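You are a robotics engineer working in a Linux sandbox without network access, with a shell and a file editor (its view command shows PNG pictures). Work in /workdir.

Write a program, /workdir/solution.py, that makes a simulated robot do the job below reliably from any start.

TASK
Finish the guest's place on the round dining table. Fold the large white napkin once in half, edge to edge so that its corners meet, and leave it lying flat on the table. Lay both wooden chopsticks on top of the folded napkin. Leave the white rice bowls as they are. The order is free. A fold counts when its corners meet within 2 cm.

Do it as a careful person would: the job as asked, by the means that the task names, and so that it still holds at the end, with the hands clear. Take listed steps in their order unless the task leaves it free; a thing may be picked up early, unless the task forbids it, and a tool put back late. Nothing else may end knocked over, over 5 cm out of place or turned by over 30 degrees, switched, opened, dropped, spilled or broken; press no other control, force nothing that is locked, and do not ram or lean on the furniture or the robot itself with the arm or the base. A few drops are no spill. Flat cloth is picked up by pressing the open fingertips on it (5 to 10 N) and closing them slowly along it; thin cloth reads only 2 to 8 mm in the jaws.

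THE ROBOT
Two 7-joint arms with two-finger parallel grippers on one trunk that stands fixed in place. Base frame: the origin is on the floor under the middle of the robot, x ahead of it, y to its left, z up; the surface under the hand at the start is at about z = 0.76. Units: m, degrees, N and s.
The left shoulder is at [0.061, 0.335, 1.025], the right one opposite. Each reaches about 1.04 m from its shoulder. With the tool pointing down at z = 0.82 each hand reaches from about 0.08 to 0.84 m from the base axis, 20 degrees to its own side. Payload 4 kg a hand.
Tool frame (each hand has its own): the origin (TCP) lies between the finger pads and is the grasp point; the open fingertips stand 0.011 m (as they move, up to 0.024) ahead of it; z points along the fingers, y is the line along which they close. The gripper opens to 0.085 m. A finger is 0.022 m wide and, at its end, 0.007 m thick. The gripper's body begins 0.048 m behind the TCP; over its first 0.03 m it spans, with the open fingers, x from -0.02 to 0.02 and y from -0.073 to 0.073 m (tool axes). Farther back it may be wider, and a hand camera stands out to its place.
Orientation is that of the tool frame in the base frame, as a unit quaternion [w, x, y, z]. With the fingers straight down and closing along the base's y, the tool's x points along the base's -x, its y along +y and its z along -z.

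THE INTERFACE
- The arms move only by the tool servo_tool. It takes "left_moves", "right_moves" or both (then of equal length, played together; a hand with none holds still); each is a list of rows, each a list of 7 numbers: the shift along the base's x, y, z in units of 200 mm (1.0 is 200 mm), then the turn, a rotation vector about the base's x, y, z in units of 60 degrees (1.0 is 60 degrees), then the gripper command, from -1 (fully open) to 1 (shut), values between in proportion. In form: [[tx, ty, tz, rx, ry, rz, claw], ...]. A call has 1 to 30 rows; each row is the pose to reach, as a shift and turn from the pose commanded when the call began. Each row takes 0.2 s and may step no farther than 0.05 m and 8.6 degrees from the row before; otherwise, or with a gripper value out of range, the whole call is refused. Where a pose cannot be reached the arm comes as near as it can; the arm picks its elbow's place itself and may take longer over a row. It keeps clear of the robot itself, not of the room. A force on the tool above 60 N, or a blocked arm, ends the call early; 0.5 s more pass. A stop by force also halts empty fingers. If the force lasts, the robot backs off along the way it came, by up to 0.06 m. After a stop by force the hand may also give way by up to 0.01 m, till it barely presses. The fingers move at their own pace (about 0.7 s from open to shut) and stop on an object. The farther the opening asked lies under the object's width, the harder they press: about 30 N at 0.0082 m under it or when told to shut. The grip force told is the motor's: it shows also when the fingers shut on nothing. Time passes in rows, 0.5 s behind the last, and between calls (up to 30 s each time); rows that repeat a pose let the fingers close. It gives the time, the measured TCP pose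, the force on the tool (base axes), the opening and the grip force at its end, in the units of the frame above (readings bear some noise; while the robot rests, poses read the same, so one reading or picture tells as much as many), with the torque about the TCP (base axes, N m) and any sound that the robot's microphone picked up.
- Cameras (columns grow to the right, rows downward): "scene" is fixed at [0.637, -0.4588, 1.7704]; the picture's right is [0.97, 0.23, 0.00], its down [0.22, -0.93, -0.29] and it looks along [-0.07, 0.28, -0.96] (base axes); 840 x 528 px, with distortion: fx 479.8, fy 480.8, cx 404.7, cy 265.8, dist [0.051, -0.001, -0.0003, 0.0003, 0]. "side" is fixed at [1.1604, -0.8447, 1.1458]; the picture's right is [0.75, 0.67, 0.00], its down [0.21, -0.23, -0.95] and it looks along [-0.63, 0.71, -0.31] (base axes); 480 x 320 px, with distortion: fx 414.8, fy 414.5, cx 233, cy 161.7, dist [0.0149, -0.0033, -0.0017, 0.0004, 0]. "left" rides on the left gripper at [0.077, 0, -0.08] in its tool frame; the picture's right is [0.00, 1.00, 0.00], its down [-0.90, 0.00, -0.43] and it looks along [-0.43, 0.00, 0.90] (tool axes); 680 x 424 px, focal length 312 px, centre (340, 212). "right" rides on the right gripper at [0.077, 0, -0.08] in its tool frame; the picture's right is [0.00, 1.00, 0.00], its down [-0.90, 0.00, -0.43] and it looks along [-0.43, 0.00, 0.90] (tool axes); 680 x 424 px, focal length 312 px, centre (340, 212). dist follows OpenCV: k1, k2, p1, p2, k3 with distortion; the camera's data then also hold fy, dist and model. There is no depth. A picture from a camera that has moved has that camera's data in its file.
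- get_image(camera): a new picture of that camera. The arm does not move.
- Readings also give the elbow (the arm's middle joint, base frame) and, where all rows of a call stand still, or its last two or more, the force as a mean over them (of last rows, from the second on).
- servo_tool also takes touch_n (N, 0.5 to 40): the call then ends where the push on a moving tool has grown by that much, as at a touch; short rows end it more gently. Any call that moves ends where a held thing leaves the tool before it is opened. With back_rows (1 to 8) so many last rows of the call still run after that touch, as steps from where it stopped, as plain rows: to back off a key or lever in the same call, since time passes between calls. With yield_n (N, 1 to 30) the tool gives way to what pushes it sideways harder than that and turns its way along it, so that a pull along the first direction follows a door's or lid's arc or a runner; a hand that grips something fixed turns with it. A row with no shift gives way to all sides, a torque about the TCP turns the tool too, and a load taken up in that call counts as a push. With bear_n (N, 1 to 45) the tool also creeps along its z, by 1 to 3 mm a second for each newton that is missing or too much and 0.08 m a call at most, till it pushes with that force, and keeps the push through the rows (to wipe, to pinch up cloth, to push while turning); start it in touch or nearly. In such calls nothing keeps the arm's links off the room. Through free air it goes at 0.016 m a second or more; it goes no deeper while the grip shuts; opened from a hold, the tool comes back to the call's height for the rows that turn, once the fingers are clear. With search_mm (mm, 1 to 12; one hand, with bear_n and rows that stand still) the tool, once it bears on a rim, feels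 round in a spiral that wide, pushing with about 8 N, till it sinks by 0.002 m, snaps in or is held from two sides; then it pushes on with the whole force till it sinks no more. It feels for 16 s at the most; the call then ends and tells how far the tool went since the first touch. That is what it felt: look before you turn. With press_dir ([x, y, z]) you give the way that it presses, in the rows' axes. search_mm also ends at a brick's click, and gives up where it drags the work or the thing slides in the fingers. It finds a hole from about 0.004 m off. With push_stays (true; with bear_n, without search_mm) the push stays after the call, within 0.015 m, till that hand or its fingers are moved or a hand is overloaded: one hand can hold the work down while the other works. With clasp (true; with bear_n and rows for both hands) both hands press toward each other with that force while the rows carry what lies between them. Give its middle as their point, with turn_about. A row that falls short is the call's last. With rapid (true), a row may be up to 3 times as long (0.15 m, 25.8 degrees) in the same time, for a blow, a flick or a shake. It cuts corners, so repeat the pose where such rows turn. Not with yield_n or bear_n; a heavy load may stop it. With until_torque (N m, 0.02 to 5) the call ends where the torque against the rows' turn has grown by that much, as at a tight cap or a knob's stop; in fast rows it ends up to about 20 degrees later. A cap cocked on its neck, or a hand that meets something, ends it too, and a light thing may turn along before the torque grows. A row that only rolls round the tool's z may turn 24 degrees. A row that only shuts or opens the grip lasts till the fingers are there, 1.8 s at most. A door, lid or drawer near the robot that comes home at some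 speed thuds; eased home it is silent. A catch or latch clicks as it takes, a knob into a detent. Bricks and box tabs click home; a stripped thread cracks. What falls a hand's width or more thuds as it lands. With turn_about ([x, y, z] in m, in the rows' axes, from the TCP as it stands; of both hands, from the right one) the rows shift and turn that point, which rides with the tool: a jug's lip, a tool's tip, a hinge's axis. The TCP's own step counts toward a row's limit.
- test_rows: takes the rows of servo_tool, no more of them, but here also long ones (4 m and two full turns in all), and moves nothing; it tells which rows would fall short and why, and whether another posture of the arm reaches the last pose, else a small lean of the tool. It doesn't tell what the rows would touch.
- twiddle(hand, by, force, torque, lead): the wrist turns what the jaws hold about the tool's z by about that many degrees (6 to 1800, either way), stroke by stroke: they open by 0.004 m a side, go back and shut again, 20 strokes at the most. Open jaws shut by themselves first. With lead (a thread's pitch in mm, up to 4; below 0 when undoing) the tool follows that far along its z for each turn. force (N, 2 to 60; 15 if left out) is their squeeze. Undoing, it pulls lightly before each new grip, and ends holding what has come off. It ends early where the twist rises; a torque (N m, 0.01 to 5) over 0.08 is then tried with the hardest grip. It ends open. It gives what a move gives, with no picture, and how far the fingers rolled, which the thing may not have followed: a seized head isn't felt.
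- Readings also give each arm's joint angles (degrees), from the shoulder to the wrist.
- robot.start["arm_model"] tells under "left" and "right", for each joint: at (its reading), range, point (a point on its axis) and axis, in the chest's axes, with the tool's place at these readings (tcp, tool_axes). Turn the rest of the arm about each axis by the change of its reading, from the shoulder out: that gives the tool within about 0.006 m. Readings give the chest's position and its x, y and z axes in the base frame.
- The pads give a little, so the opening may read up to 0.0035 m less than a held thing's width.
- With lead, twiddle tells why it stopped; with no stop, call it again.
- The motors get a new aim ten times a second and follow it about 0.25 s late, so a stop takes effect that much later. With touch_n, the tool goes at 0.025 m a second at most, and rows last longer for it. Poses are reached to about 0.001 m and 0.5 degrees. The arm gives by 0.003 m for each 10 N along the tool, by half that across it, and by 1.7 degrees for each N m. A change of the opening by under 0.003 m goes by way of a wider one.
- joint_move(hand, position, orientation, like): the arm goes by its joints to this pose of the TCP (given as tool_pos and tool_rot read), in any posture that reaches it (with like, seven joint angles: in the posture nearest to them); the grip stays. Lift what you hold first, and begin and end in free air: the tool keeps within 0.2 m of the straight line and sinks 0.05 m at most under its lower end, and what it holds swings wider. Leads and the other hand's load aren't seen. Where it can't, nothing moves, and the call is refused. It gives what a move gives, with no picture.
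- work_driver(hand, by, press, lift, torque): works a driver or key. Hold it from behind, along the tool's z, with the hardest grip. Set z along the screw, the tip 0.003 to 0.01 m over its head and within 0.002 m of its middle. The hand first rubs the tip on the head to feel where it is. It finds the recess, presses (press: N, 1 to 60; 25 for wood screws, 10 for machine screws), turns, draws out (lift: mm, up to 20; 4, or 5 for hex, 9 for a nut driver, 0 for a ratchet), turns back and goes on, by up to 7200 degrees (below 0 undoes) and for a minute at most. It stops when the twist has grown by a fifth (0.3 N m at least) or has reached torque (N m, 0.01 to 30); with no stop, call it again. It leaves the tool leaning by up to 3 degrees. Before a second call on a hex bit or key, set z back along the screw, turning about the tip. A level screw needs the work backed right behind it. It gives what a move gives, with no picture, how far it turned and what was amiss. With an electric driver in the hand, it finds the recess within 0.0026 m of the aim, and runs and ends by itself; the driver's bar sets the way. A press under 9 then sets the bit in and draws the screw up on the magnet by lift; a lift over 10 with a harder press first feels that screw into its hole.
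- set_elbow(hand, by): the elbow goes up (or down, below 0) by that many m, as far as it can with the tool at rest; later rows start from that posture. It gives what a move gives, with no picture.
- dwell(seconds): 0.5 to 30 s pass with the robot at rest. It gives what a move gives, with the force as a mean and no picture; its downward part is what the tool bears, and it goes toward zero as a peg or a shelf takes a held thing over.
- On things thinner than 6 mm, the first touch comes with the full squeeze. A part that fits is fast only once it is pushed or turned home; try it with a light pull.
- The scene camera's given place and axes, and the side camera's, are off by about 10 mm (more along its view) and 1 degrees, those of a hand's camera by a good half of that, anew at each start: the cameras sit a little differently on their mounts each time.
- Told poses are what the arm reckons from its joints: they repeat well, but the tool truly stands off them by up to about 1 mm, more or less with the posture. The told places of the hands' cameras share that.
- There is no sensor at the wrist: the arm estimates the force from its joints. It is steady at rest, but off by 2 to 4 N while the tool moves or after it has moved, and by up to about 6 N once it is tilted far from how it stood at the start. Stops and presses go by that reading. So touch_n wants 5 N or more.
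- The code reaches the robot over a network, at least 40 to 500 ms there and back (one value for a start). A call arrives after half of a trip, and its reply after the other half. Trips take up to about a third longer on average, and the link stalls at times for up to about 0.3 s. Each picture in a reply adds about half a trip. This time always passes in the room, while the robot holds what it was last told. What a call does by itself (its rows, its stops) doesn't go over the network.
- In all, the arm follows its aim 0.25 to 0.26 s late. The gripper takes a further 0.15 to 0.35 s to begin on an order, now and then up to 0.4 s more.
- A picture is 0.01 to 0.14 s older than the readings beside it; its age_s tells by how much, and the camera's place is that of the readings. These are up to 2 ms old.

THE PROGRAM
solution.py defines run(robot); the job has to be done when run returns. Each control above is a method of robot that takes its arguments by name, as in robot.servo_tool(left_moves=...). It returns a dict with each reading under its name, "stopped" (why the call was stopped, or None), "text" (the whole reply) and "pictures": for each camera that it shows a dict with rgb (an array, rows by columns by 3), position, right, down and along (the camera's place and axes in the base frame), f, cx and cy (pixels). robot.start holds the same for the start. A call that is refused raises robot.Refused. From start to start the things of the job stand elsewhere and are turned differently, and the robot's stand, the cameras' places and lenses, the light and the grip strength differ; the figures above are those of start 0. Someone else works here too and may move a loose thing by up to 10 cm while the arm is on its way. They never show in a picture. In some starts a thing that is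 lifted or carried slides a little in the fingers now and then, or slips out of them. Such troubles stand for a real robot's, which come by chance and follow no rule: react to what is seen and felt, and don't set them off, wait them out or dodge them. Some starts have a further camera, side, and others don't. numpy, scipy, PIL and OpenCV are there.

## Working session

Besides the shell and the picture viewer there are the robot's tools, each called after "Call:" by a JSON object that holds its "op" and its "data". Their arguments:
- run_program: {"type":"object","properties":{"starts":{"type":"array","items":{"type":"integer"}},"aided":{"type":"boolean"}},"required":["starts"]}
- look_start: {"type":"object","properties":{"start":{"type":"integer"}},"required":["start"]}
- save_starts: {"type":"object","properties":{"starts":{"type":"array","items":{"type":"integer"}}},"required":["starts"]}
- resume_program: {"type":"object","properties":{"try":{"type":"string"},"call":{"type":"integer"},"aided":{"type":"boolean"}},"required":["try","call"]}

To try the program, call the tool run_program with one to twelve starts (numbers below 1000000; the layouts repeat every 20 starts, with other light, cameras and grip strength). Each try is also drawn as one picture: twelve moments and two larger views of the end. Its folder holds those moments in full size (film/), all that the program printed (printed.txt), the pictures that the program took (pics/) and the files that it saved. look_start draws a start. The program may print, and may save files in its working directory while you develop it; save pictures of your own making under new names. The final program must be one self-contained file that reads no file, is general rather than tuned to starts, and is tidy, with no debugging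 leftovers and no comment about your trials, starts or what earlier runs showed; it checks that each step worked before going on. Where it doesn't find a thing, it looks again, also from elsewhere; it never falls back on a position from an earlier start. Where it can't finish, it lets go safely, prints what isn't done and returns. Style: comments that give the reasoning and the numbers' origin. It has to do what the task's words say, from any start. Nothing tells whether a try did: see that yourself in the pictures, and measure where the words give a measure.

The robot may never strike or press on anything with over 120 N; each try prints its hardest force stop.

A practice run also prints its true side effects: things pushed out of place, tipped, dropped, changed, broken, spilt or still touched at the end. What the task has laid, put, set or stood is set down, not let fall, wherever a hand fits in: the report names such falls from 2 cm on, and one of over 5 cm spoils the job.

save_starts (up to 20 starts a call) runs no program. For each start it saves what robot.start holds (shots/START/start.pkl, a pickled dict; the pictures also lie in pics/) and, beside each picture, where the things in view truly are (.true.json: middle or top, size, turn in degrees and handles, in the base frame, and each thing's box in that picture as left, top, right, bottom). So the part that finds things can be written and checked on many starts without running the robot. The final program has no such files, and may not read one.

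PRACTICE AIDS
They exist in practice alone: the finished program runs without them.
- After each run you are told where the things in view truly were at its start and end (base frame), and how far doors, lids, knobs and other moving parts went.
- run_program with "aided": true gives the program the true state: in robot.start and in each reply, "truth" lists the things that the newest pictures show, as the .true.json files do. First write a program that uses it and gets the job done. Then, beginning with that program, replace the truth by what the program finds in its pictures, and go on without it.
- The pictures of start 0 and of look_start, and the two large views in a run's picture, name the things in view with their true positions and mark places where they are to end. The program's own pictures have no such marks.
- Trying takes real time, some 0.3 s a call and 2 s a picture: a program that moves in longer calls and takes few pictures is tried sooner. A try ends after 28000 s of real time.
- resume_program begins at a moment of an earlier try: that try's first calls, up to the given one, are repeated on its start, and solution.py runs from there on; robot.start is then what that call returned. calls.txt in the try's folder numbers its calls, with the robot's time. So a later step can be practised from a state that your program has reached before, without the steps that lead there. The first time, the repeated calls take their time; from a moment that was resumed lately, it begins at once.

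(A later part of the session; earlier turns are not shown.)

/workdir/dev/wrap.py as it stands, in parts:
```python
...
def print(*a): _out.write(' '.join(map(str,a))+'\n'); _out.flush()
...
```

Call:
{"op": "run_program", "data": {"starts": [1300,22301,143302,764303,5304,386305,97306,808307,29308,540309,61310,372311]}}

```text
start 1300: the program ran to its end; ended at 127 s after 74 calls; force stops 0; side effects: none; picture: runs/021_start1300/film.png
truly, at the start (base frame, m): napkin middle [0.695, -0.024, 0.76], its own corners [[0.858, 0.09, 0.761], [0.581, 0.131, 0.763], [0.536, -0.138, 0.761], [0.815, -0.18, 0.761]], 96% lying open; dining table top [0.72, -0.1, 0.76], turned 180.0 degrees; chopstick middle [0.538, -0.482, 0.763], turned 104.0 degrees; chopstick middle [0.704, -0.211, 0.763], turned 8.0 degrees; rice bowl middle [0.64, -0.56, 0.789], turned 180.0 degrees
truly, at the end (base frame, m): napkin middle [0.704, -0.029, 0.762], its own corners [[0.793, 0.095, 0.761], [0.797, 0.096, 0.761], [0.752, -0.175, 0.767], [0.75, -0.171, 0.761]], 50% lying open; dining table top [0.72, -0.1, 0.76], turned 180.0 degrees; chopstick middle [0.73, -0.034, 0.765], turned 81.0 degrees; chopstick middle [0.692, -0.032, 0.765], turned -99.0 degrees
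Done: the napkin is folded and both chopsticks lie on it.

start 22301: the program ran to its end; ended at 153 s after 74 calls; force stops 0; side effects: none; picture: runs/021_start22301/film.png
truly, at the start (base frame, m): napkin middle [0.645, 0.026, 0.76], its own corners [[0.808, 0.14, 0.761], [0.531, 0.181, 0.763], [0.486, -0.088, 0.761], [0.765, -0.13, 0.761]], 96% lying open; dining table top [0.67, -0.05, 0.76], turned 180.0 degrees; chopstick middle [0.654, -0.211, 0.763], turned -2.0 degrees; chopstick middle [0.603, -0.285, 0.763], turned 171.0 degrees; rice bowl middle [0.59, -0.401, 0.789], turned 180.0 degrees
truly, at the end (base frame, m): napkin middle [0.656, 0.022, 0.762], its own corners [[0.746, 0.145, 0.761], [0.75, 0.147, 0.765], [0.702, -0.125, 0.769], [0.698, -0.122, 0.761]], 50% lying open; dining table top [0.67, -0.05, 0.76], turned 180.0 degrees; chopstick middle [0.644, 0.022, 0.765], turned -100.0 degrees; chopstick middle [0.681, 0.015, 0.765], turned 80.0 degrees; rice bowl middle [0.59, -0.401, 0.789], turned 180.0 degrees
Done: the napkin is folded and both chopsticks lie on it.

start 143302: the program ran to its end; ended at 140 s after 74 calls; force stops 0; side effects: none; picture: runs/021_start143302/film.png
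truly, at the start (base frame, m): napkin middle [0.645, 0.026, 0.76], its own corners [[0.808, 0.14, 0.761], [0.531, 0.181, 0.763], [0.486, -0.088, 0.761], [0.765, -0.13, 0.761]], 96% lying open; dining table top [0.67, -0.05, 0.76], turned -180.0 degrees; chopstick middle [0.574, -0.255, 0.763], turned 176.0 degrees; chopstick middle [0.557, -0.208, 0.763], turned -171.0 degrees; rice bowl middle [0.743, -0.43, 0.789], turned -180.0 degrees
truly, at the end (base frame, m): napkin middle [0.656, 0.023, 0.762], its own corners [[0.749, 0.143, 0.761], [0.752, 0.148, 0.761], [0.702, -0.124, 0.768], [0.696, -0.122, 0.761]], 51% lying open; dining table top [0.67, -0.05, 0.76], turned -180.0 degrees; chopstick middle [0.68, 0.018, 0.765], turned 80.0 degrees; chopstick middle [0.644, 0.025, 0.765], turned 79.0 degrees
Done: the napkin is folded and both chopsticks lie on it.

start 764303: the program ran to its end; ended at 150 s after 76 calls; force stops 0; side effects: none; picture: runs/021_start764303/film.png
truly, at the start (base frame, m): napkin middle [0.645, -0.024, 0.76], its own corners [[0.808, 0.09, 0.761], [0.531, 0.131, 0.763], [0.486, -0.138, 0.761], [0.765, -0.18, 0.761]], 96% lying open; dining table top [0.67, -0.1, 0.76], turned -180.0 degrees; chopstick middle [0.509, -0.355, 0.763], turned 175.0 degrees; chopstick middle [0.587, -0.303, 0.763], turned -178.0 degrees; rice bowl middle [0.59, -0.641, 0.789], turned -180.0 degrees
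truly, at the end (base frame, m): napkin middle [0.656, -0.035, 0.762], its own corners [[0.751, 0.087, 0.761], [0.751, 0.086, 0.767], [0.694, -0.183, 0.768], [0.7, -0.179, 0.761]], 49% lying open; dining table top [0.67, -0.1, 0.76], turned -180.0 degrees; chopstick middle [0.678, -0.042, 0.765], turned 78.0 degrees; chopstick middle [0.642, -0.034, 0.765], turned 78.0 degrees
Done: the napkin is folded and both chopsticks lie on it.

start 5304: the program ran to its end; ended at 127 s after 74 calls; force stops 0; side effects: none; picture: runs/021_start5304/film.png
truly, at the start (base frame, m): napkin middle [0.695, -0.024, 0.76], its own corners [[0.858, 0.09, 0.761], [0.581, 0.131, 0.763], [0.536, -0.138, 0.761], [0.815, -0.18, 0.761]], 96% lying open; dining table top [0.72, -0.1, 0.76], turned 180.0 degrees; chopstick middle [0.55, -0.254, 0.763], turned 165.0 degrees; chopstick middle [0.665, -0.382, 0.763], turned -7.0 degrees; rice bowl middle [0.606, -0.48, 0.789], turned 180.0 degrees
truly, at the end (base frame, m): napkin middle [0.707, -0.036, 0.762], its own corners [[0.801, 0.087, 0.761], [0.803, 0.086, 0.764], [0.747, -0.183, 0.768], [0.749, -0.18, 0.761]], 49% lying open; dining table top [0.72, -0.1, 0.76], turned 180.0 degrees; chopstick middle [0.694, -0.034, 0.765], turned 78.0 degrees; chopstick middle [0.731, -0.043, 0.765], turned -101.0 degrees
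Done: the napkin is folded and both chopsticks lie on it.

start 386305: the program ran to its end; ended at 122 s after 75 calls; force stops 0; side effects: none; picture: runs/021_start386305/film.png
truly, at the start (base frame, m): napkin middle [0.645, -0.024, 0.76], its own corners [[0.808, 0.09, 0.761], [0.531, 0.131, 0.763], [0.486, -0.138, 0.761], [0.765, -0.18, 0.761]], 96% lying open; dining table top [0.67, -0.1, 0.76], turned 180.0 degrees; chopstick middle [0.534, -0.44, 0.763], turned 175.0 degrees; chopstick middle [0.679, -0.285, 0.763], turned 10.0 degrees; rice bowl middle [0.59, -0.539, 0.789], turned 180.0 degrees
truly, at the end (base frame, m): napkin middle [0.657, -0.028, 0.762], its own corners [[0.747, 0.095, 0.761], [0.751, 0.096, 0.761], [0.706, -0.174, 0.768], [0.702, -0.171, 0.761]], 50% lying open; dining table top [0.67, -0.1, 0.76], turned 180.0 degrees; chopstick middle [0.683, -0.032, 0.765], turned 81.0 degrees; chopstick middle [0.646, -0.026, 0.765], turned -99.0 degrees
Done: the napkin is folded and both chopsticks lie on it.

start 97306: the program ran to its end; ended at 137 s after 75 calls; force stops 0; side effects: none; picture: runs/021_start97306/film.png
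truly, at the start (base frame, m): napkin middle [0.695, 0.026, 0.76], its own corners [[0.858, 0.14, 0.761], [0.581, 0.181, 0.763], [0.536, -0.088, 0.761], [0.815, -0.13, 0.761]], 96% lying open; dining table top [0.72, -0.05, 0.76], turned 180.0 degrees; chopstick middle [0.573, -0.229, 0.763], turned 9.0 degrees; chopstick middle [0.725, -0.306, 0.763], turned -166.0 degrees; rice bowl middle [0.64, -0.576, 0.789], turned 180.0 degrees
truly, at the end (base frame, m): napkin middle [0.705, 0.021, 0.762], its own corners [[0.795, 0.145, 0.761], [0.798, 0.145, 0.761], [0.748, -0.126, 0.769], [0.752, -0.121, 0.761]], 50% lying open; dining table top [0.72, -0.05, 0.76], turned 180.0 degrees; chopstick middle [0.692, 0.022, 0.765], turned -99.0 degrees; chopstick middle [0.729, 0.017, 0.765], turned 82.0 degrees
Done: the napkin is folded and both chopsticks lie on it.

start 808307: the program ran to its end; ended at 143 s after 76 calls; force stops 0; side effects: none; picture: runs/021_start808307/film.png
truly, at the start (base frame, m): napkin middle [0.645, 0.026, 0.76], its own corners [[0.808, 0.14, 0.761], [0.531, 0.181, 0.763], [0.486, -0.088, 0.761], [0.765, -0.13, 0.761]], 96% lying open; dining table top [0.67, -0.05, 0.76], turned 180.0 degrees; chopstick middle [0.727, -0.266, 0.763], turned 72.0 degrees; chopstick middle [0.629, -0.285, 0.763], turned -76.0 degrees; rice bowl middle [0.59, -0.496, 0.789], turned 180.0 degrees
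truly, at the end (base frame, m): napkin middle [0.654, 0.022, 0.762], its own corners [[0.744, 0.145, 0.761], [0.745, 0.148, 0.764], [0.7, -0.124, 0.768], [0.699, -0.122, 0.761]], 50% lying open; dining table top [0.67, -0.05, 0.76], turned 180.0 degrees; chopstick middle [0.641, 0.021, 0.765], turned 81.0 degrees; chopstick middle [0.677, 0.016, 0.765], turned -99.0 degrees
Done: the napkin is folded and both chopsticks lie on it.

start 29308: the program ran to its end; ended at 159 s after 74 calls; force stops 0; side effects: none; picture: runs/021_start29308/film.png
truly, at the start (base frame, m): napkin middle [0.645, 0.026, 0.76], its own corners [[0.808, 0.14, 0.761], [0.531, 0.181, 0.763], [0.486, -0.088, 0.761], [0.765, -0.13, 0.761]], 96% lying open; dining table top [0.67, -0.05, 0.76], turned 180.0 degrees; chopstick middle [0.744, -0.425, 0.763], turned 71.0 degrees; chopstick middle [0.573, -0.167, 0.763], turned 11.0 degrees; rice bowl middle [0.59, -0.63, 0.789], turned 180.0 degrees
truly, at the end (base frame, m): napkin middle [0.654, 0.021, 0.762], its own corners [[0.744, 0.144, 0.761], [0.746, 0.147, 0.764], [0.698, -0.125, 0.769], [0.7, -0.122, 0.761]], 50% lying open; dining table top [0.67, -0.05, 0.76], turned 180.0 degrees; chopstick middle [0.677, 0.015, 0.765], turned 80.0 degrees; chopstick middle [0.641, 0.022, 0.765], turned -100.0 degrees
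Done: the napkin is folded and both chopsticks lie on it.

start 540309: the program ran to its end; ended at 125 s after 76 calls; force stops 0; side effects: none; picture: runs/021_start540309/film.png
truly, at the start (base frame, m): napkin middle [0.645, -0.024, 0.76], its own corners [[0.808, 0.09, 0.761], [0.531, 0.131, 0.763], [0.486, -0.138, 0.761], [0.765, -0.18, 0.761]], 96% lying open; dining table top [0.67, -0.1, 0.76], turned -180.0 degrees; chopstick middle [0.68, -0.562, 0.763], turned 87.0 degrees; chopstick middle [0.656, -0.273, 0.763], turned -14.0 degrees; rice bowl middle [0.59, -0.597, 0.789], turned -180.0 degrees
truly, at the end (base frame, m): napkin middle [0.653, -0.027, 0.762], its own corners [[0.743, 0.096, 0.761], [0.745, 0.099, 0.761], [0.7, -0.173, 0.768], [0.698, -0.171, 0.761]], 50% lying open; dining table top [0.67, -0.1, 0.76], turned -180.0 degrees; chopstick middle [0.676, -0.033, 0.765], turned 81.0 degrees; chopstick middle [0.639, -0.026, 0.765], turned -99.0 degrees
Done: the napkin is folded and both chopsticks lie on it.

start 61310: the program ran to its end; ended at 152 s after 76 calls; force stops 0; side effects: none; picture: runs/021_start61310/film.png
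truly, at the start (base frame, m): napkin middle [0.645, 0.026, 0.76], its own corners [[0.808, 0.14, 0.761], [0.531, 0.181, 0.763], [0.486, -0.088, 0.761], [0.765, -0.13, 0.761]], 96% lying open; dining table top [0.67, -0.05, 0.76], turned 180.0 degrees; chopstick middle [0.478, -0.285, 0.763], turned 83.0 degrees; chopstick middle [0.661, -0.298, 0.763], turned 10.0 degrees; rice bowl middle [0.59, -0.587, 0.789], turned 180.0 degrees
truly, at the end (base frame, m): napkin middle [0.656, 0.023, 0.762], its own corners [[0.745, 0.149, 0.761], [0.748, 0.149, 0.764], [0.701, -0.126, 0.768], [0.701, -0.12, 0.761]], 50% lying open; dining table top [0.67, -0.05, 0.76], turned 180.0 degrees; chopstick middle [0.644, 0.022, 0.765], turned 81.0 degrees; chopstick middle [0.68, 0.016, 0.765], turned -99.0 degrees
Done: the napkin is folded and both chopsticks lie on it.

start 372311: the program ran to its end; ended at 144 s after 75 calls; force stops 0; side effects: none; picture: runs/021_start372311/film.png
truly, at the start (base frame, m): napkin middle [0.645, 0.026, 0.76], its own corners [[0.808, 0.14, 0.761], [0.531, 0.181, 0.763], [0.486, -0.088, 0.761], [0.765, -0.13, 0.761]], 96% lying open; dining table top [0.67, -0.05, 0.76], turned -180.0 degrees; chopstick middle [0.532, -0.311, 0.763], turned 12.0 degrees; chopstick middle [0.651, -0.216, 0.763], turned 16.0 degrees; rice bowl middle [0.669, -0.43, 0.789], turned -180.0 degrees
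truly, at the end (base frame, m): napkin middle [0.655, 0.02, 0.762], its own corners [[0.749, 0.144, 0.761], [0.746, 0.146, 0.763], [0.698, -0.125, 0.769], [0.702, -0.123, 0.761]], 49% lying open; dining table top [0.67, -0.05, 0.76], turned -180.0 degrees; chopstick middle [0.678, 0.015, 0.765], turned -100.0 degrees; chopstick middle [0.641, 0.023, 0.765], turned -99.0 degrees; rice bowl middle [0.669, -0.43, 0.789], turned -180.0 degrees
Done: the napkin is folded and both chopsticks lie on it.
```

Call:
{"op": "run_program", "data": {"starts": [654312,8313,271314,44315,930316,117317,482318,70319,305061,726098,159022,843139]}}

```text
start 654312: the program ran to its end; ended at 134 s after 76 calls; force stops 0; side effects: none; picture: runs/022_start654312/film.png
truly, at the start (base frame, m): napkin middle [0.645, -0.024, 0.76], its own corners [[0.808, 0.09, 0.761], [0.531, 0.131, 0.763], [0.486, -0.138, 0.761], [0.765, -0.18, 0.761]], 96% lying open; dining table top [0.67, -0.1, 0.76], turned -180.0 degrees; chopstick middle [0.612, -0.334, 0.763], turned 0.0 degrees; chopstick middle [0.597, -0.438, 0.763], turned -33.0 degrees; rice bowl middle [0.59, -0.605, 0.789], turned -180.0 degrees
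truly, at the end (base frame, m): napkin middle [0.657, -0.033, 0.762], its own corners [[0.75, 0.089, 0.761], [0.751, 0.091, 0.764], [0.7, -0.18, 0.768], [0.7, -0.178, 0.761]], 50% lying open; dining table top [0.67, -0.1, 0.76], turned -180.0 degrees; chopstick middle [0.645, -0.032, 0.765], turned -100.0 degrees; chopstick middle [0.681, -0.04, 0.765], turned -100.0 degrees
Done: the napkin is folded and both chopsticks lie on it.

start 8313: the program ran to its end; ended at 172 s after 77 calls; force stops 0; side effects: none; picture: runs/022_start8313/film.png
truly, at the start (base frame, m): napkin middle [0.645, 0.026, 0.76], its own corners [[0.808, 0.14, 0.761], [0.531, 0.181, 0.763], [0.486, -0.088, 0.761], [0.765, -0.13, 0.761]], 96% lying open; dining table top [0.67, -0.05, 0.76], turned 180.0 degrees; chopstick middle [0.526, -0.398, 0.763], turned 171.0 degrees; chopstick middle [0.532, -0.245, 0.763], turned -2.0 degrees; rice bowl middle [0.59, -0.598, 0.789], turned 180.0 degrees
truly, at the end (base frame, m): napkin middle [0.656, 0.015, 0.762], its own corners [[0.749, 0.138, 0.761], [0.751, 0.137, 0.766], [0.695, -0.133, 0.768], [0.698, -0.129, 0.761]], 49% lying open; dining table top [0.67, -0.05, 0.76], turned 180.0 degrees; chopstick middle [0.679, 0.009, 0.765], turned 78.0 degrees; chopstick middle [0.642, 0.015, 0.765], turned -102.0 degrees
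Done: the napkin is folded and both chopsticks lie on it.

start 271314: the program ran to its end; ended at 127 s after 77 calls; force stops 0; side effects: none; picture: runs/022_start271314/film.png
truly, at the start (base frame, m): napkin middle [0.645, 0.026, 0.76], its own corners [[0.808, 0.14, 0.761], [0.531, 0.181, 0.763], [0.486, -0.088, 0.761], [0.765, -0.13, 0.761]], 96% lying open; dining table top [0.67, -0.05, 0.76], turned 180.0 degrees; chopstick middle [0.638, -0.34, 0.763], turned 176.0 degrees; chopstick middle [0.537, -0.235, 0.763], turned 174.0 degrees; rice bowl middle [0.644, -0.43, 0.789], turned 180.0 degrees
truly, at the end (base frame, m): napkin middle [0.663, 0.024, 0.762], its own corners [[0.76, 0.142, 0.761], [0.761, 0.124, 0.761], [0.704, -0.125, 0.767], [0.698, -0.121, 0.761]], 50% lying open; dining table top [0.67, -0.05, 0.76], turned 180.0 degrees; chopstick middle [0.689, 0.015, 0.765], turned 79.0 degrees; chopstick middle [0.652, 0.026, 0.765], turned 78.0 degrees; rice bowl middle [0.644, -0.43, 0.789], turned 180.0 degrees
Done: the napkin is folded and both chopsticks lie on it.

start 44315: the program ran to its end; ended at 158 s after 77 calls; force stops 0; side effects: none; picture: runs/022_start44315/film.png
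truly, at the start (base frame, m): napkin middle [0.695, 0.026, 0.76], its own corners [[0.858, 0.14, 0.761], [0.581, 0.181, 0.763], [0.536, -0.088, 0.761], [0.815, -0.13, 0.761]], 96% lying open; dining table top [0.72, -0.05, 0.76], turned 180.0 degrees; chopstick middle [0.603, -0.39, 0.763], turned 5.0 degrees; chopstick middle [0.673, -0.269, 0.763], turned -170.0 degrees; rice bowl middle [0.64, -0.537, 0.789], turned 180.0 degrees
truly, at the end (base frame, m): napkin middle [0.705, 0.022, 0.762], its own corners [[0.796, 0.145, 0.761], [0.797, 0.147, 0.761], [0.75, -0.124, 0.768], [0.75, -0.122, 0.761]], 50% lying open; dining table top [0.72, -0.05, 0.76], turned 180.0 degrees; chopstick middle [0.729, 0.016, 0.765], turned -99.0 degrees; chopstick middle [0.692, 0.021, 0.765], turned 80.0 degrees
Done: the napkin is folded and both chopsticks lie on it.

start 930316: the program ran to its end; ended at 138 s after 75 calls; force stops 0; side effects: none; picture: runs/022_start930316/film.png
truly, at the start (base frame, m): napkin middle [0.645, 0.026, 0.76], its own corners [[0.808, 0.14, 0.761], [0.531, 0.181, 0.763], [0.486, -0.088, 0.761], [0.765, -0.13, 0.761]], 96% lying open; dining table top [0.67, -0.05, 0.76], turned 180.0 degrees; chopstick middle [0.551, -0.373, 0.763], turned -172.0 degrees; chopstick middle [0.57, -0.233, 0.763], turned -21.0 degrees; rice bowl middle [0.59, -0.513, 0.789], turned 180.0 degrees
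truly, at the end (base frame, m): napkin middle [0.657, 0.022, 0.762], its own corners [[0.744, 0.147, 0.761], [0.746, 0.15, 0.761], [0.709, -0.124, 0.768], [0.706, -0.12, 0.761]], 50% lying open; dining table top [0.67, -0.05, 0.76], turned 180.0 degrees; chopstick middle [0.681, 0.017, 0.765], turned 83.0 degrees; chopstick middle [0.643, 0.018, 0.765], turned -97.0 degrees
Done: the napkin is folded and both chopsticks lie on it.

start 117317: the program ran to its end; ended at 139 s after 76 calls; force stops 0; side effects: none; picture: runs/022_start117317/film.png
truly, at the start (base frame, m): napkin middle [0.645, -0.024, 0.76], its own corners [[0.808, 0.09, 0.761], [0.531, 0.131, 0.763], [0.486, -0.138, 0.761], [0.765, -0.18, 0.761]], 96% lying open; dining table top [0.67, -0.1, 0.76], turned 180.0 degrees; chopstick middle [0.474, -0.412, 0.763], turned 91.0 degrees; chopstick middle [0.708, -0.494, 0.763], turned -85.0 degrees; rice bowl middle [0.59, -0.607, 0.789], turned 180.0 degrees
truly, at the end (base frame, m): napkin middle [0.655, -0.027, 0.762], its own corners [[0.743, 0.097, 0.761], [0.744, 0.101, 0.761], [0.707, -0.171, 0.767], [0.701, -0.17, 0.761]], 50% lying open; dining table top [0.67, -0.1, 0.76], turned 180.0 degrees; chopstick middle [0.642, -0.027, 0.765], turned 82.0 degrees; chopstick middle [0.678, -0.033, 0.765], turned -98.0 degrees
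Done: the napkin is folded and both chopsticks lie on it.

start 482318: the program ran to its end; ended at 159 s after 75 calls; force stops 0; side effects: none; picture: runs/022_start482318/film.png
truly, at the start (base frame, m): napkin middle [0.645, 0.026, 0.76], its own corners [[0.808, 0.14, 0.761], [0.531, 0.181, 0.763], [0.486, -0.088, 0.761], [0.765, -0.13, 0.761]], 96% lying open; dining table top [0.67, -0.05, 0.76], turned -180.0 degrees; chopstick middle [0.587, -0.247, 0.763], turned 165.0 degrees; chopstick middle [0.578, -0.19, 0.763], turned 180.0 degrees; rice bowl middle [0.638, -0.43, 0.789], turned -180.0 degrees
truly, at the end (base frame, m): napkin middle [0.659, 0.018, 0.762], its own corners [[0.75, 0.141, 0.761], [0.756, 0.14, 0.763], [0.704, -0.131, 0.768], [0.7, -0.126, 0.761]], 51% lying open; dining table top [0.67, -0.05, 0.76], turned -180.0 degrees; chopstick middle [0.682, 0.014, 0.765], turned 79.0 degrees; chopstick middle [0.646, 0.02, 0.765], turned 80.0 degrees; rice bowl middle [0.638, -0.43, 0.789], turned -180.0 degrees
Done: the napkin is folded and both chopsticks lie on it.

start 70319: the program ran to its end; ended at 142 s after 74 calls; force stops 0; side effects: none; picture: runs/022_start70319/film.png
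truly, at the start (base frame, m): napkin middle [0.645, 0.026, 0.76], its own corners [[0.808, 0.14, 0.761], [0.531, 0.181, 0.763], [0.486, -0.088, 0.761], [0.765, -0.13, 0.761]], 96% lying open; dining table top [0.67, -0.05, 0.76], turned -180.0 degrees; chopstick middle [0.493, -0.395, 0.763], turned -78.0 degrees; chopstick middle [0.57, -0.193, 0.763], turned -16.0 degrees; rice bowl middle [0.652, -0.43, 0.789], turned -180.0 degrees
truly, at the end (base frame, m): napkin middle [0.655, 0.015, 0.762], its own corners [[0.75, 0.138, 0.761], [0.749, 0.138, 0.765], [0.693, -0.132, 0.769], [0.698, -0.129, 0.761]], 49% lying open; dining table top [0.67, -0.05, 0.76], turned -180.0 degrees; chopstick middle [0.676, 0.007, 0.765], turned -102.0 degrees; chopstick middle [0.639, 0.015, 0.765], turned -102.0 degrees; rice bowl middle [0.652, -0.43, 0.789], turned -180.0 degrees
Done: the napkin is folded and both chopsticks lie on it.

start 305061: the program ran to its end; ended at 131 s after 74 calls; force stops 0; side effects: none; picture: runs/022_start305061/film.png
truly, at the start (base frame, m): napkin middle [0.645, 0.026, 0.76], its own corners [[0.808, 0.14, 0.761], [0.531, 0.181, 0.763], [0.486, -0.088, 0.761], [0.765, -0.13, 0.761]], 96% lying open; dining table top [0.67, -0.05, 0.76], turned 180.0 degrees; chopstick middle [0.654, -0.211, 0.763], turned -2.0 degrees; chopstick middle [0.603, -0.285, 0.763], turned 171.0 degrees; rice bowl middle [0.59, -0.401, 0.789], turned 180.0 degrees
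truly, at the end (base frame, m): napkin middle [0.655, 0.023, 0.762], its own corners [[0.741, 0.149, 0.761], [0.744, 0.151, 0.761], [0.707, -0.122, 0.768], [0.702, -0.119, 0.761]], 50% lying open; dining table top [0.67, -0.05, 0.76], turned 180.0 degrees; chopstick middle [0.642, 0.023, 0.765], turned -97.0 degrees; chopstick middle [0.679, 0.02, 0.765], turned 82.0 degrees; rice bowl middle [0.59, -0.401, 0.789], turned 180.0 degrees
Done: the napkin is folded and both chopsticks lie on it.

start 726098: the program ran to its end; ended at 124 s after 74 calls; force stops 0; side effects: none; picture: runs/022_start726098/film.png
truly, at the start (base frame, m): napkin middle [0.645, 0.026, 0.76], its own corners [[0.808, 0.14, 0.761], [0.531, 0.181, 0.763], [0.486, -0.088, 0.761], [0.765, -0.13, 0.761]], 96% lying open; dining table top [0.67, -0.05, 0.76], turned 180.0 degrees; chopstick middle [0.587, -0.247, 0.763], turned 165.0 degrees; chopstick middle [0.578, -0.19, 0.763], turned 180.0 degrees; rice bowl middle [0.638, -0.43, 0.789], turned 180.0 degrees
truly, at the end (base frame, m): napkin middle [0.656, 0.017, 0.762], its own corners [[0.749, 0.14, 0.761], [0.746, 0.142, 0.764], [0.698, -0.129, 0.769], [0.702, -0.127, 0.761]], 49% lying open; dining table top [0.67, -0.05, 0.76], turned 180.0 degrees; chopstick middle [0.678, 0.013, 0.765], turned 80.0 degrees; chopstick middle [0.64, 0.017, 0.765], turned 80.0 degrees; rice bowl middle [0.638, -0.43, 0.789], turned 180.0 degrees
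Done: the napkin is folded and both chopsticks lie on it.

start 159022: the program ran to its end; ended at 144 s after 74 calls; force stops 0; side effects: none; picture: runs/022_start159022/film.png
truly, at the start (base frame, m): napkin middle [0.645, 0.026, 0.76], its own corners [[0.808, 0.14, 0.761], [0.531, 0.181, 0.763], [0.486, -0.088, 0.761], [0.765, -0.13, 0.761]], 96% lying open; dining table top [0.67, -0.05, 0.76], turned -180.0 degrees; chopstick middle [0.574, -0.255, 0.763], turned 176.0 degrees; chopstick middle [0.557, -0.208, 0.763], turned -171.0 degrees; rice bowl middle [0.743, -0.43, 0.789], turned -180.0 degrees
truly, at the end (base frame, m): napkin middle [0.659, 0.024, 0.762], its own corners [[0.747, 0.149, 0.761], [0.751, 0.151, 0.767], [0.713, -0.121, 0.769], [0.704, -0.119, 0.761]], 51% lying open; dining table top [0.67, -0.05, 0.76], turned -180.0 degrees; chopstick middle [0.685, 0.019, 0.765], turned 82.0 degrees; chopstick middle [0.648, 0.023, 0.765], turned 82.0 degrees
Done: the napkin is folded and both chopsticks lie on it.

start 843139: the program ran to its end; ended at 135 s after 74 calls; force stops 0; side effects: none; picture: runs/022_start843139/film.png
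truly, at the start (base frame, m): napkin middle [0.645, 0.026, 0.76], its own corners [[0.808, 0.14, 0.761], [0.531, 0.181, 0.763], [0.486, -0.088, 0.761], [0.765, -0.13, 0.761]], 96% lying open; dining table top [0.67, -0.05, 0.76], turned 180.0 degrees; chopstick middle [0.493, -0.395, 0.763], turned -78.0 degrees; chopstick middle [0.57, -0.193, 0.763], turned -16.0 degrees; rice bowl middle [0.652, -0.43, 0.789], turned 180.0 degrees
truly, at the end (base frame, m): napkin middle [0.657, 0.016, 0.762], its own corners [[0.748, 0.14, 0.761], [0.752, 0.141, 0.766], [0.701, -0.132, 0.768], [0.699, -0.128, 0.761]], 50% lying open; dining table top [0.67, -0.05, 0.76], turned 180.0 degrees; chopstick middle [0.681, 0.009, 0.765], turned -101.0 degrees; chopstick middle [0.643, 0.017, 0.765], turned -101.0 degrees; rice bowl middle [0.652, -0.43, 0.789], turned 180.0 degrees
Done: the napkin is folded and both chopsticks lie on it.
```

```bash
cd /workdir; awk '{printf "%s%s:%.1f ", ($4=="get_image"?"I":"m"),$1,$2}' runs/022_start271314/calls.txt; echo; ls runs/022_start271314/pics | grep png | tr '\n' ' '; cd dev; cat main.py wrap.py > ../solution.py; cat trk.py
```

```text
m1:12.7 m2:17.5 m3:19.8 I4:19.9 I5:20.0 m6:23.6 I7:23.7 I8:23.8 m9:26.6 I10:26.6 I11:26.8 m12:28.6 I13:28.7 I14:28.8 m15:31.5 I16:31.6 I17:31.7 m18:33.8 m19:35.0 m20:36.6 m21:40.8 m22:41.7 m23:44.1 I24:44.2 I25:44.3 m26:45.3 m27:46.5 m28:47.7 m29:48.8 m30:50.4 m31:51.1 m32:54.0 m33:54.9 m34:56.0 m35:59.8 m36:61.3 m37:63.7 m38:66.6 I39:66.7 I40:66.8 m41:70.7 I42:70.7 m43:71.8 I44:71.9 m45:73.5 I46:73.6 m47:75.4 m48:78.5 m49:79.9 m50:80.7 m51:82.3 m52:88.4 m53:90.4 m54:91.8 m55:93.4 m56:95.5 I57:95.6 I58:95.7 m59:97.8 I60:97.9 m61:101.0 I62:101.1 m63:102.8 I64:102.8 m65:104.3 m66:107.3 m67:108.8 m68:109.6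 m69:111.1 m70:117.8 m71:119.1 m72:121.0 m73:122.3 m74:123.9 m75:126.3 I76:126.3 I77:126.5 
000_left.png 000_right.png 000_scene.png 000_side.png 006_left.png 007_right.png 009_left.png 010_right.png 013_left.png 014_right.png 016_left.png 017_right.png 019_left.png 020_right.png 029_left.png 030_right.png 048_left.png 049_right.png 051_right.png 054_right.png 056_right.png 070_left.png 071_right.png 073_right.png 076_right.png 078_right.png 093_left.png 094_right.png import sys,pickle,numpy as np
u=np.array([.989,-.148,0]); v=np.array([.148,.989,0])
for a in sys.argv[1:]:
    st,log=pickle.load(open('../runs/'+a+'/log.pkl','rb')); prev=None; print(a)
    for i,(name,kw,r,fn) in enumerate(log):
        n=[o for o in r.get('truth') or [] if o['name']=='napkin']
        if not n or 'own_corners' not in n[0] or i<28: continue
        c=np.array(n[0]['own_corners'])*1000
        g=np.round([(c[1]-c[0])@u,-(c[1]-c[0])@v,(c[1]-c[0])[2],(c[2]-c[3])@u,(c[2]-c[3])@v,(c[2]-c[3])[2]]).astype(int)
        if prev is None or abs(g-prev).max()>=2: print('  ',i+1,'/'.join(fn[-3:]),g,n[0]['top_z']); prev=g
```

View /workdir/runs/022_start271314/film.png

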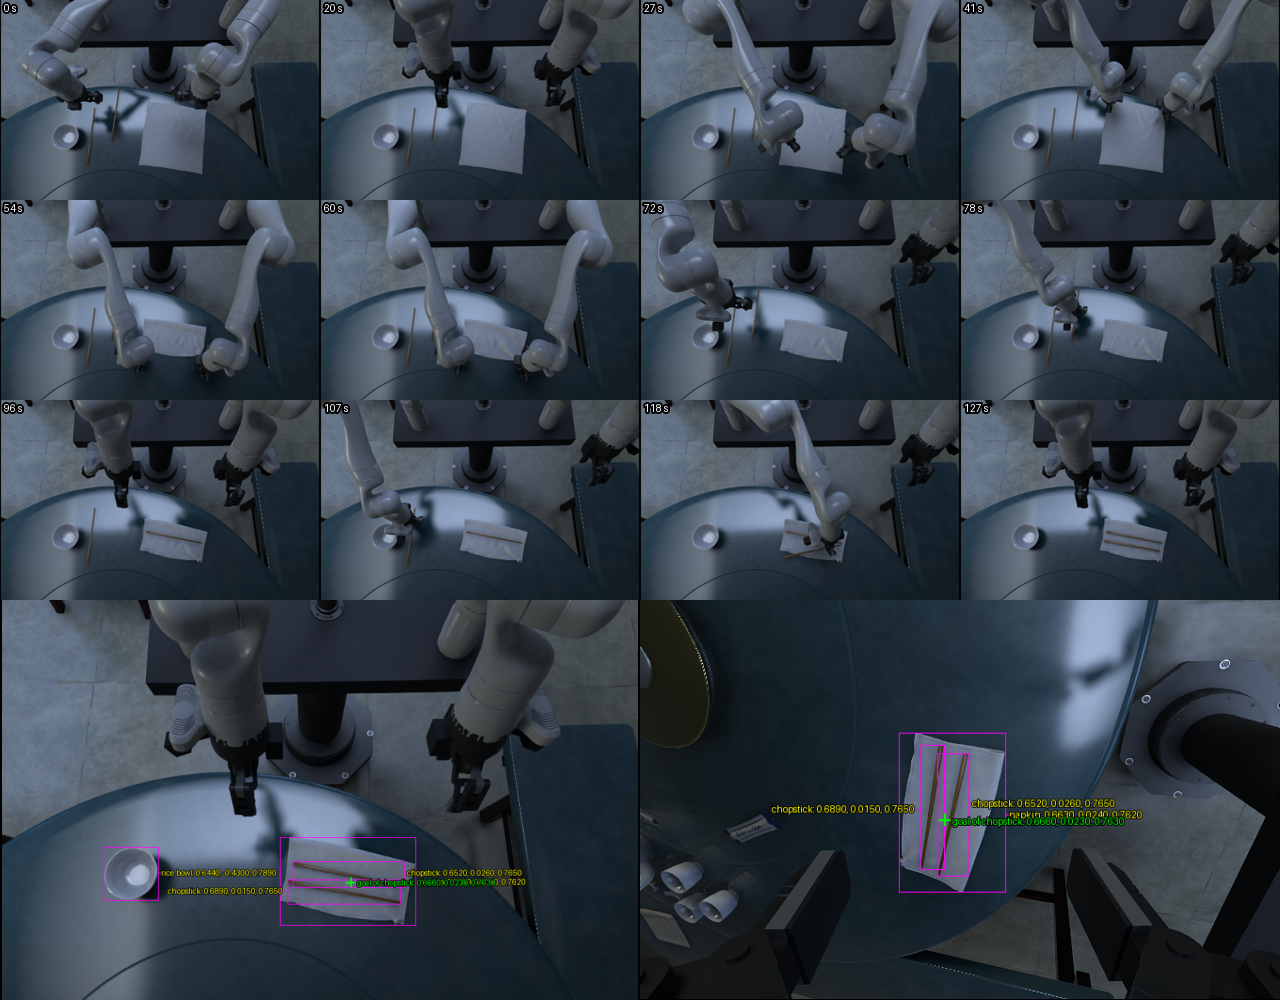

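Call:
{"op": "run_program", "data": {"starts": [271314], "aided": true}}

```text
start 271314: the program ran to its end; ended at 122 s after 77 calls; force stops 0; side effects: none; picture: runs/023_start271314/film.png
truly, at the start (base frame, m): napkin middle [0.645, 0.026, 0.76], its own corners [[0.808, 0.14, 0.761], [0.531, 0.181, 0.763], [0.486, -0.088, 0.761], [0.765, -0.13, 0.761]], 96% lying open; dining table top [0.67, -0.05, 0.76], turned 180.0 degrees; chopstick middle [0.638, -0.34, 0.763], turned 176.0 degrees; chopstick middle [0.537, -0.235, 0.763], turned 174.0 degrees; rice bowl middle [0.644, -0.43, 0.789], turned 180.0 degrees
truly, at the end (base frame, m): napkin middle [0.654, 0.023, 0.762], its own corners [[0.742, 0.147, 0.761], [0.744, 0.15, 0.761], [0.704, -0.124, 0.768], [0.7, -0.12, 0.761]], 50% lying open; dining table top [0.67, -0.05, 0.76], turned 180.0 degrees; chopstick middle [0.679, 0.019, 0.765], turned 82.0 degrees; chopstick middle [0.642, 0.025, 0.765], turned 82.0 degrees; rice bowl middle [0.644, -0.43, 0.789], turned 180.0 degrees
```

```bash
cd /workdir; cat > solution.py <<'E'
import numpy as np
def run(robot):
    s=robot.start
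    print({k:s[k] for k in s if k.startswith('left') and ('pos' in k or 'force' in k or 'width' in k)})
    r=robot.get_image(camera='left')
    print([(o['own_corners'],o['top_z']) for o in r['truth'] if o['name']=='napkin'])
E
python3 - <<'E'
from PIL import Image
import numpy as np
d='/workdir/runs/022_start271314/pics/'
fs=['019_left','029_left','048_left','093_left']
im=Image.new('RGB',(680*2,424*2))
for i,f in enumerate(fs):
    a=np.array(Image.open(d+f+'.png').convert('RGB')).astype(float); a=np.clip(a*235/np.percentile(a,99.5),0,255).astype(np.uint8)
    b=Image.fromarray(a)
    if i>=2: b=b.crop((280,80,450,186)).resize((680,424),Image.BICUBIC)
    im.paste(b,((i%2)*680,(i//2)*424))
im.save('/workdir/dev/m1.png')
E
```

```text
(no output)
```

View /workdir/dev/m1.png

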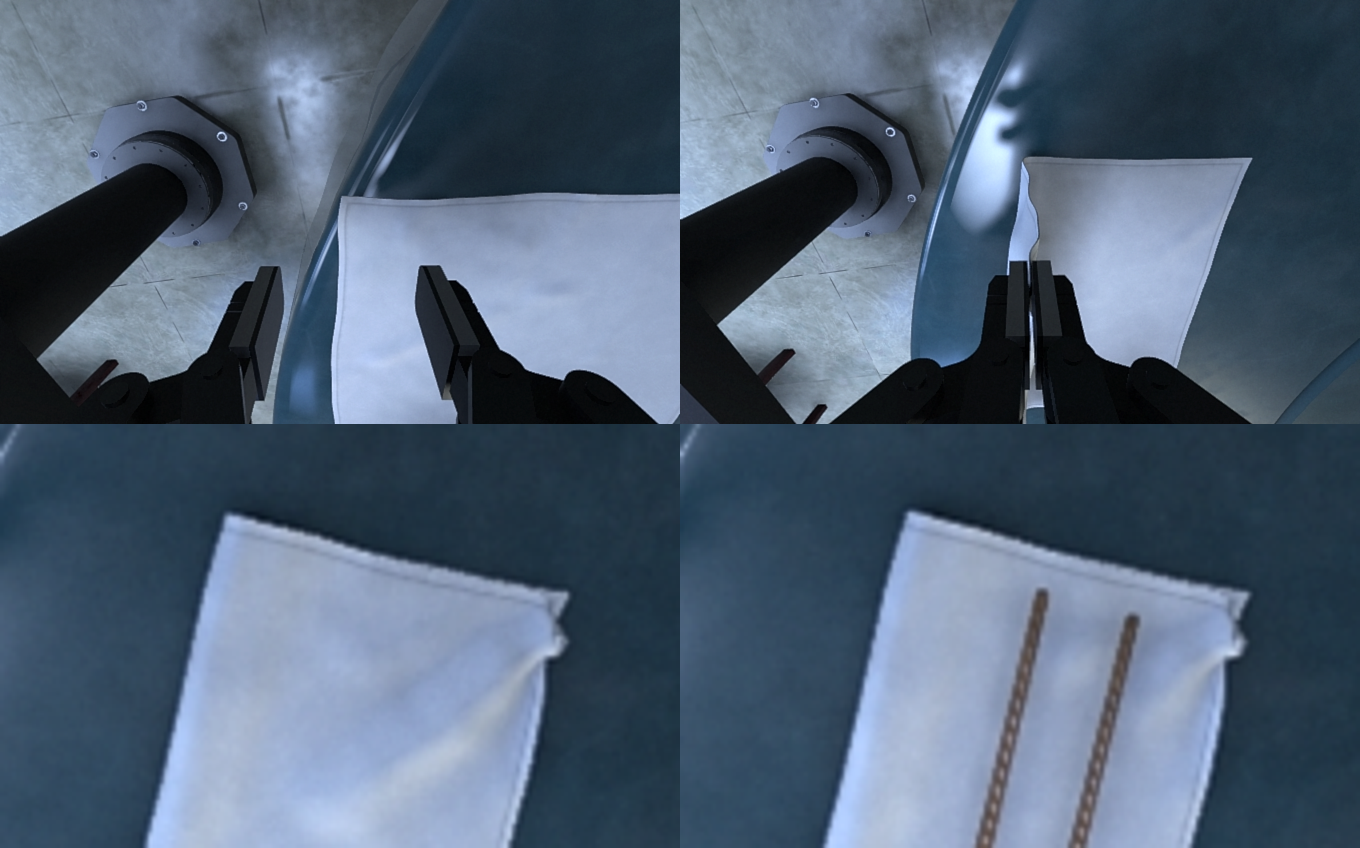

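Call:
{"op": "resume_program", "data": {"try": "022_start271314", "call": 30, "aided": true}}

```text
start 271314: the program ran to its end; ended at 50 s after 1 calls; force stops 0; side effects: none; picture: runs/024_start271314/film.png
truly, at the start (base frame, m): napkin middle [0.645, 0.026, 0.76], its own corners [[0.808, 0.14, 0.761], [0.531, 0.181, 0.763], [0.486, -0.088, 0.761], [0.765, -0.13, 0.761]], 96% lying open; dining table top [0.67, -0.05, 0.76], turned 180.0 degrees; chopstick middle [0.638, -0.34, 0.763], turned 176.0 degrees; chopstick middle [0.537, -0.235, 0.763], turned 174.0 degrees; rice bowl middle [0.644, -0.43, 0.789], turned 180.0 degrees
truly, at the end (base frame, m): napkin middle [0.654, 0.024, 0.762], its own corners [[0.743, 0.147, 0.761], [0.734, 0.137, 0.772], [0.696, -0.12, 0.769], [0.7, -0.12, 0.761]], 49% lying open; dining table top [0.67, -0.05, 0.76], turned 180.0 degrees; chopstick middle [0.638, -0.34, 0.763], turned 176.0 degrees; chopstick middle [0.537, -0.235, 0.763], turned 174.0 degrees; rice bowl middle [0.644, -0.43, 0.789], turned 180.0 degrees; wet wipe packet middle [1.062, 0.078, 0.802]
{'left_tool_pos': [0.7228, 0.1391, 0.7911], 'left_ft_force': [-0.6, 0.3, -1.9], 'left_mean force': [-0.53, 0.03, -2.18], 'left_gripper_width': 0.0347, 'left_grip_force': 0.0}
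[([[0.743, 0.147, 0.761], [0.734, 0.137, 0.772], [0.696, -0.12, 0.769], [0.7, -0.12, 0.761]], 0.772)]
```

Call:
{"op": "resume_program", "data": {"try": "022_start271314", "call": 32, "aided": true}}

```text
start 271314: the program ran to its end; ended at 54 s after 1 calls; force stops 0; side effects: napkin is still touched; picture: runs/025_start271314/film.png
truly, at the start (base frame, m): napkin middle [0.645, 0.026, 0.76], its own corners [[0.808, 0.14, 0.761], [0.531, 0.181, 0.763], [0.486, -0.088, 0.761], [0.765, -0.13, 0.761]], 96% lying open; dining table top [0.67, -0.05, 0.76], turned 180.0 degrees; chopstick middle [0.638, -0.34, 0.763], turned 176.0 degrees; chopstick middle [0.537, -0.235, 0.763], turned 174.0 degrees; rice bowl middle [0.644, -0.43, 0.789], turned 180.0 degrees
truly, at the end (base frame, m): napkin middle [0.655, 0.024, 0.762], its own corners [[0.744, 0.147, 0.761], [0.742, 0.133, 0.765], [0.707, -0.121, 0.764], [0.699, -0.121, 0.761]], 50% lying open; dining table top [0.67, -0.05, 0.76], turned 180.0 degrees; chopstick middle [0.638, -0.34, 0.763], turned 176.0 degrees; chopstick middle [0.537, -0.235, 0.763], turned 174.0 degrees; wet wipe packet middle [1.062, 0.078, 0.802]; rice bowl middle [0.644, -0.43, 0.789], turned 180.0 degrees
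{'left_tool_pos': [0.7657, 0.1404, 0.7917], 'left_ft_force': [-0.1, -0.2, -0.4], 'left_gripper_width': 0.0347, 'left_grip_force': 0.2}
[([[0.744, 0.147, 0.761], [0.742, 0.133, 0.765], [0.707, -0.121, 0.764], [0.699, -0.12, 0.761]], 0.772)]
```

Call:
{"op": "resume_program", "data": {"try": "022_start271314", "call": 34, "aided": true}}

```text
start 271314: the program ran to its end; ended at 56 s after 1 calls; force stops 0; side effects: none; picture: runs/026_start271314/film.png
truly, at the start (base frame, m): napkin middle [0.645, 0.026, 0.76], its own corners [[0.808, 0.14, 0.761], [0.531, 0.181, 0.763], [0.486, -0.088, 0.761], [0.765, -0.13, 0.761]], 96% lying open; dining table top [0.67, -0.05, 0.76], turned 180.0 degrees; chopstick middle [0.638, -0.34, 0.763], turned 176.0 degrees; chopstick middle [0.537, -0.235, 0.763], turned 174.0 degrees; rice bowl middle [0.644, -0.43, 0.789], turned 180.0 degrees
truly, at the end (base frame, m): napkin middle [0.655, 0.024, 0.762], its own corners [[0.744, 0.147, 0.761], [0.742, 0.133, 0.765], [0.703, -0.121, 0.769], [0.699, -0.121, 0.761]], 50% lying open; dining table top [0.67, -0.05, 0.76], turned 180.0 degrees; chopstick middle [0.638, -0.34, 0.763], turned 176.0 degrees; chopstick middle [0.537, -0.235, 0.763], turned 174.0 degrees; rice bowl middle [0.644, -0.43, 0.789], turned 180.0 degrees; wet wipe packet middle [1.062, 0.078, 0.802]
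{'left_tool_pos': [0.7249, 0.1467, 0.8141], 'left_ft_force': [1.5, -1.0, -1.5], 'left_gripper_width': 0.0347, 'left_grip_force': 0.2}
[([[0.744, 0.147, 0.761], [0.742, 0.133, 0.765], [0.703, -0.121, 0.769], [0.699, -0.121, 0.761]], 0.772)]
```

Call:
{"op": "resume_program", "data": {"try": "022_start271314", "call": 36, "aided": true}}

```text
start 271314: the program ran to its end; ended at 61 s after 1 calls; force stops 0; side effects: none; picture: runs/027_start271314/film.png
truly, at the start (base frame, m): napkin middle [0.645, 0.026, 0.76], its own corners [[0.808, 0.14, 0.761], [0.531, 0.181, 0.763], [0.486, -0.088, 0.761], [0.765, -0.13, 0.761]], 96% lying open; dining table top [0.67, -0.05, 0.76], turned 180.0 degrees; chopstick middle [0.638, -0.34, 0.763], turned 176.0 degrees; chopstick middle [0.537, -0.235, 0.763], turned 174.0 degrees; rice bowl middle [0.644, -0.43, 0.789], turned 180.0 degrees
truly, at the end (base frame, m): napkin middle [0.663, 0.024, 0.762], its own corners [[0.76, 0.142, 0.761], [0.761, 0.124, 0.761], [0.704, -0.125, 0.767], [0.698, -0.121, 0.761]], 50% lying open; dining table top [0.67, -0.05, 0.76], turned 180.0 degrees; chopstick middle [0.638, -0.34, 0.763], turned 176.0 degrees; chopstick middle [0.537, -0.235, 0.763], turned 174.0 degrees; wet wipe packet middle [1.062, 0.078, 0.802]; rice bowl middle [0.644, -0.43, 0.789], turned 180.0 degrees
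{'left_tool_pos': [0.7652, 0.1399, 0.8137], 'left_ft_force': [0.4, -1.3, -1.7], 'left_gripper_width': 0.0347, 'left_grip_force': 0.2}
[([[0.76, 0.142, 0.761], [0.761, 0.124, 0.761], [0.704, -0.125, 0.767], [0.698, -0.121, 0.761]], 0.772)]
```

```bash
cd /workdir; cp dev/main.py solution.py; ls runs/024_start271314/pics runs/026_start271314/pics | grep png | tr '\n' ' '; python3 - <<'E'
from PIL import Image
import numpy as np,glob
im=Image.new('RGB',(680*2,424*2))
for i,r in enumerate(('024','025','026','027')):
    f=sorted(glob.glob(f'/workdir/runs/{r}_start271314/pics/*left.png'))[-1]
    a=np.array(Image.open(f).convert('RGB')).astype(float); a=np.clip(a*235/np.percentile(a,99.5),0,255).astype(np.uint8)
    b=Image.fromarray(a).crop((170,150,510,362)).resize((680,424),Image.BICUBIC)
    im.paste(b,((i%2)*680,(i//2)*424))
im.save('/workdir/dev/m1.png')
E
```

```text
038_left.png 044_left.png 
```

View /workdir/dev/m1.png

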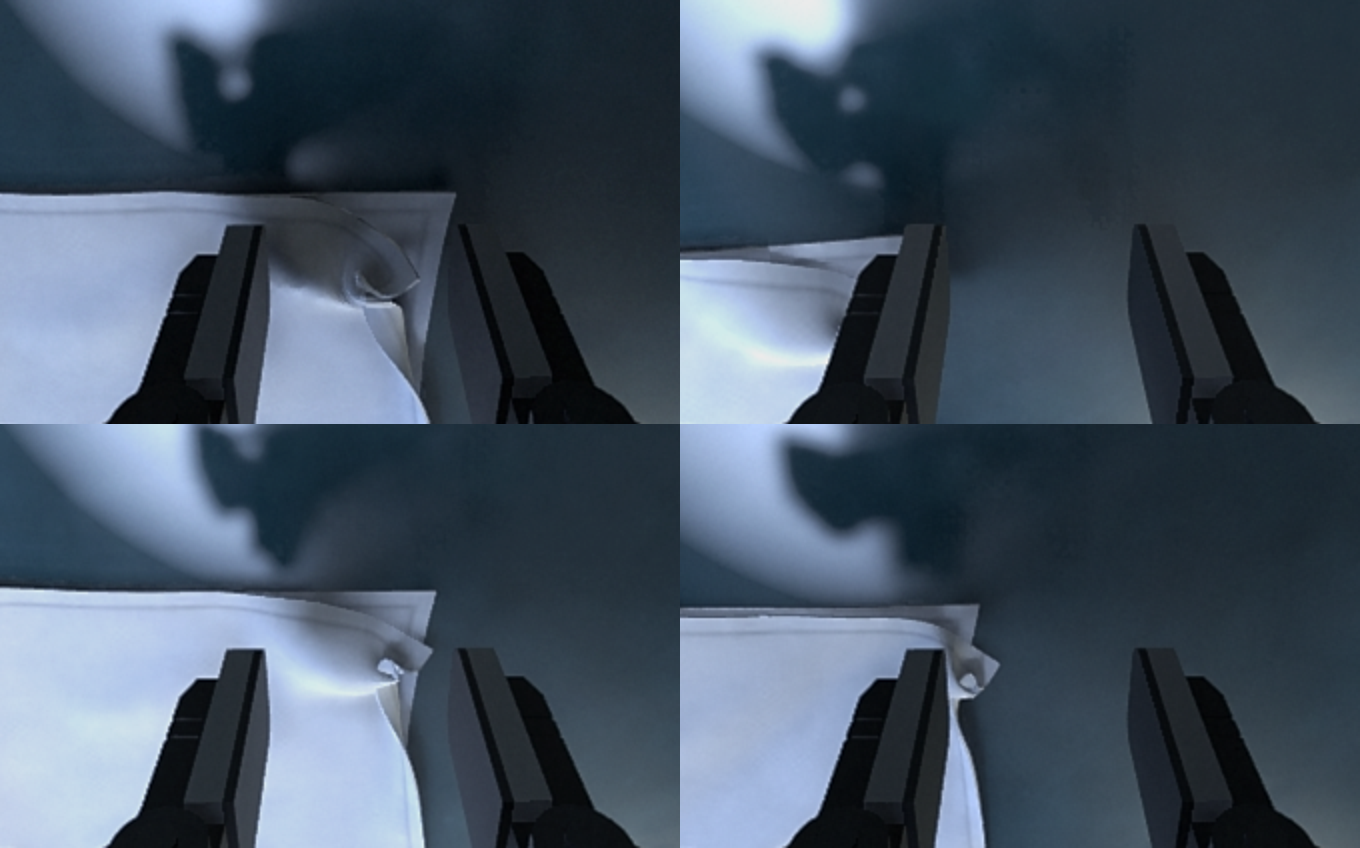

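```bash
cd /workdir; cmp solution.py runs/022_start271314/solution.py && echo same as last unaided batch; python3 - <<'E'
import ast,re
s=open('solution.py').read(); t=ast.parse(s)
defs={n.name for n in ast.walk(t) if isinstance(n,(ast.FunctionDef,ast.ClassDef))}|{x.id for n in t.body if isinstance(n,ast.Assign) for x in n.targets if isinstance(x,ast.Name)}
print('unused:',[d for d in defs if len(re.findall(r'\b'+d+r'\b',s))<2])
print('file or truth use:',re.findall(r'\bopen\(|truth|pickle|imread|imwrite',s))
E
grep -n -i -E "trial|start [0-9]|earlier run|debug|todo" solution.py; wc -l solution.py
```

```text
same as last unaided batch
unused: []
file or truth use: []
931 solution.py
```

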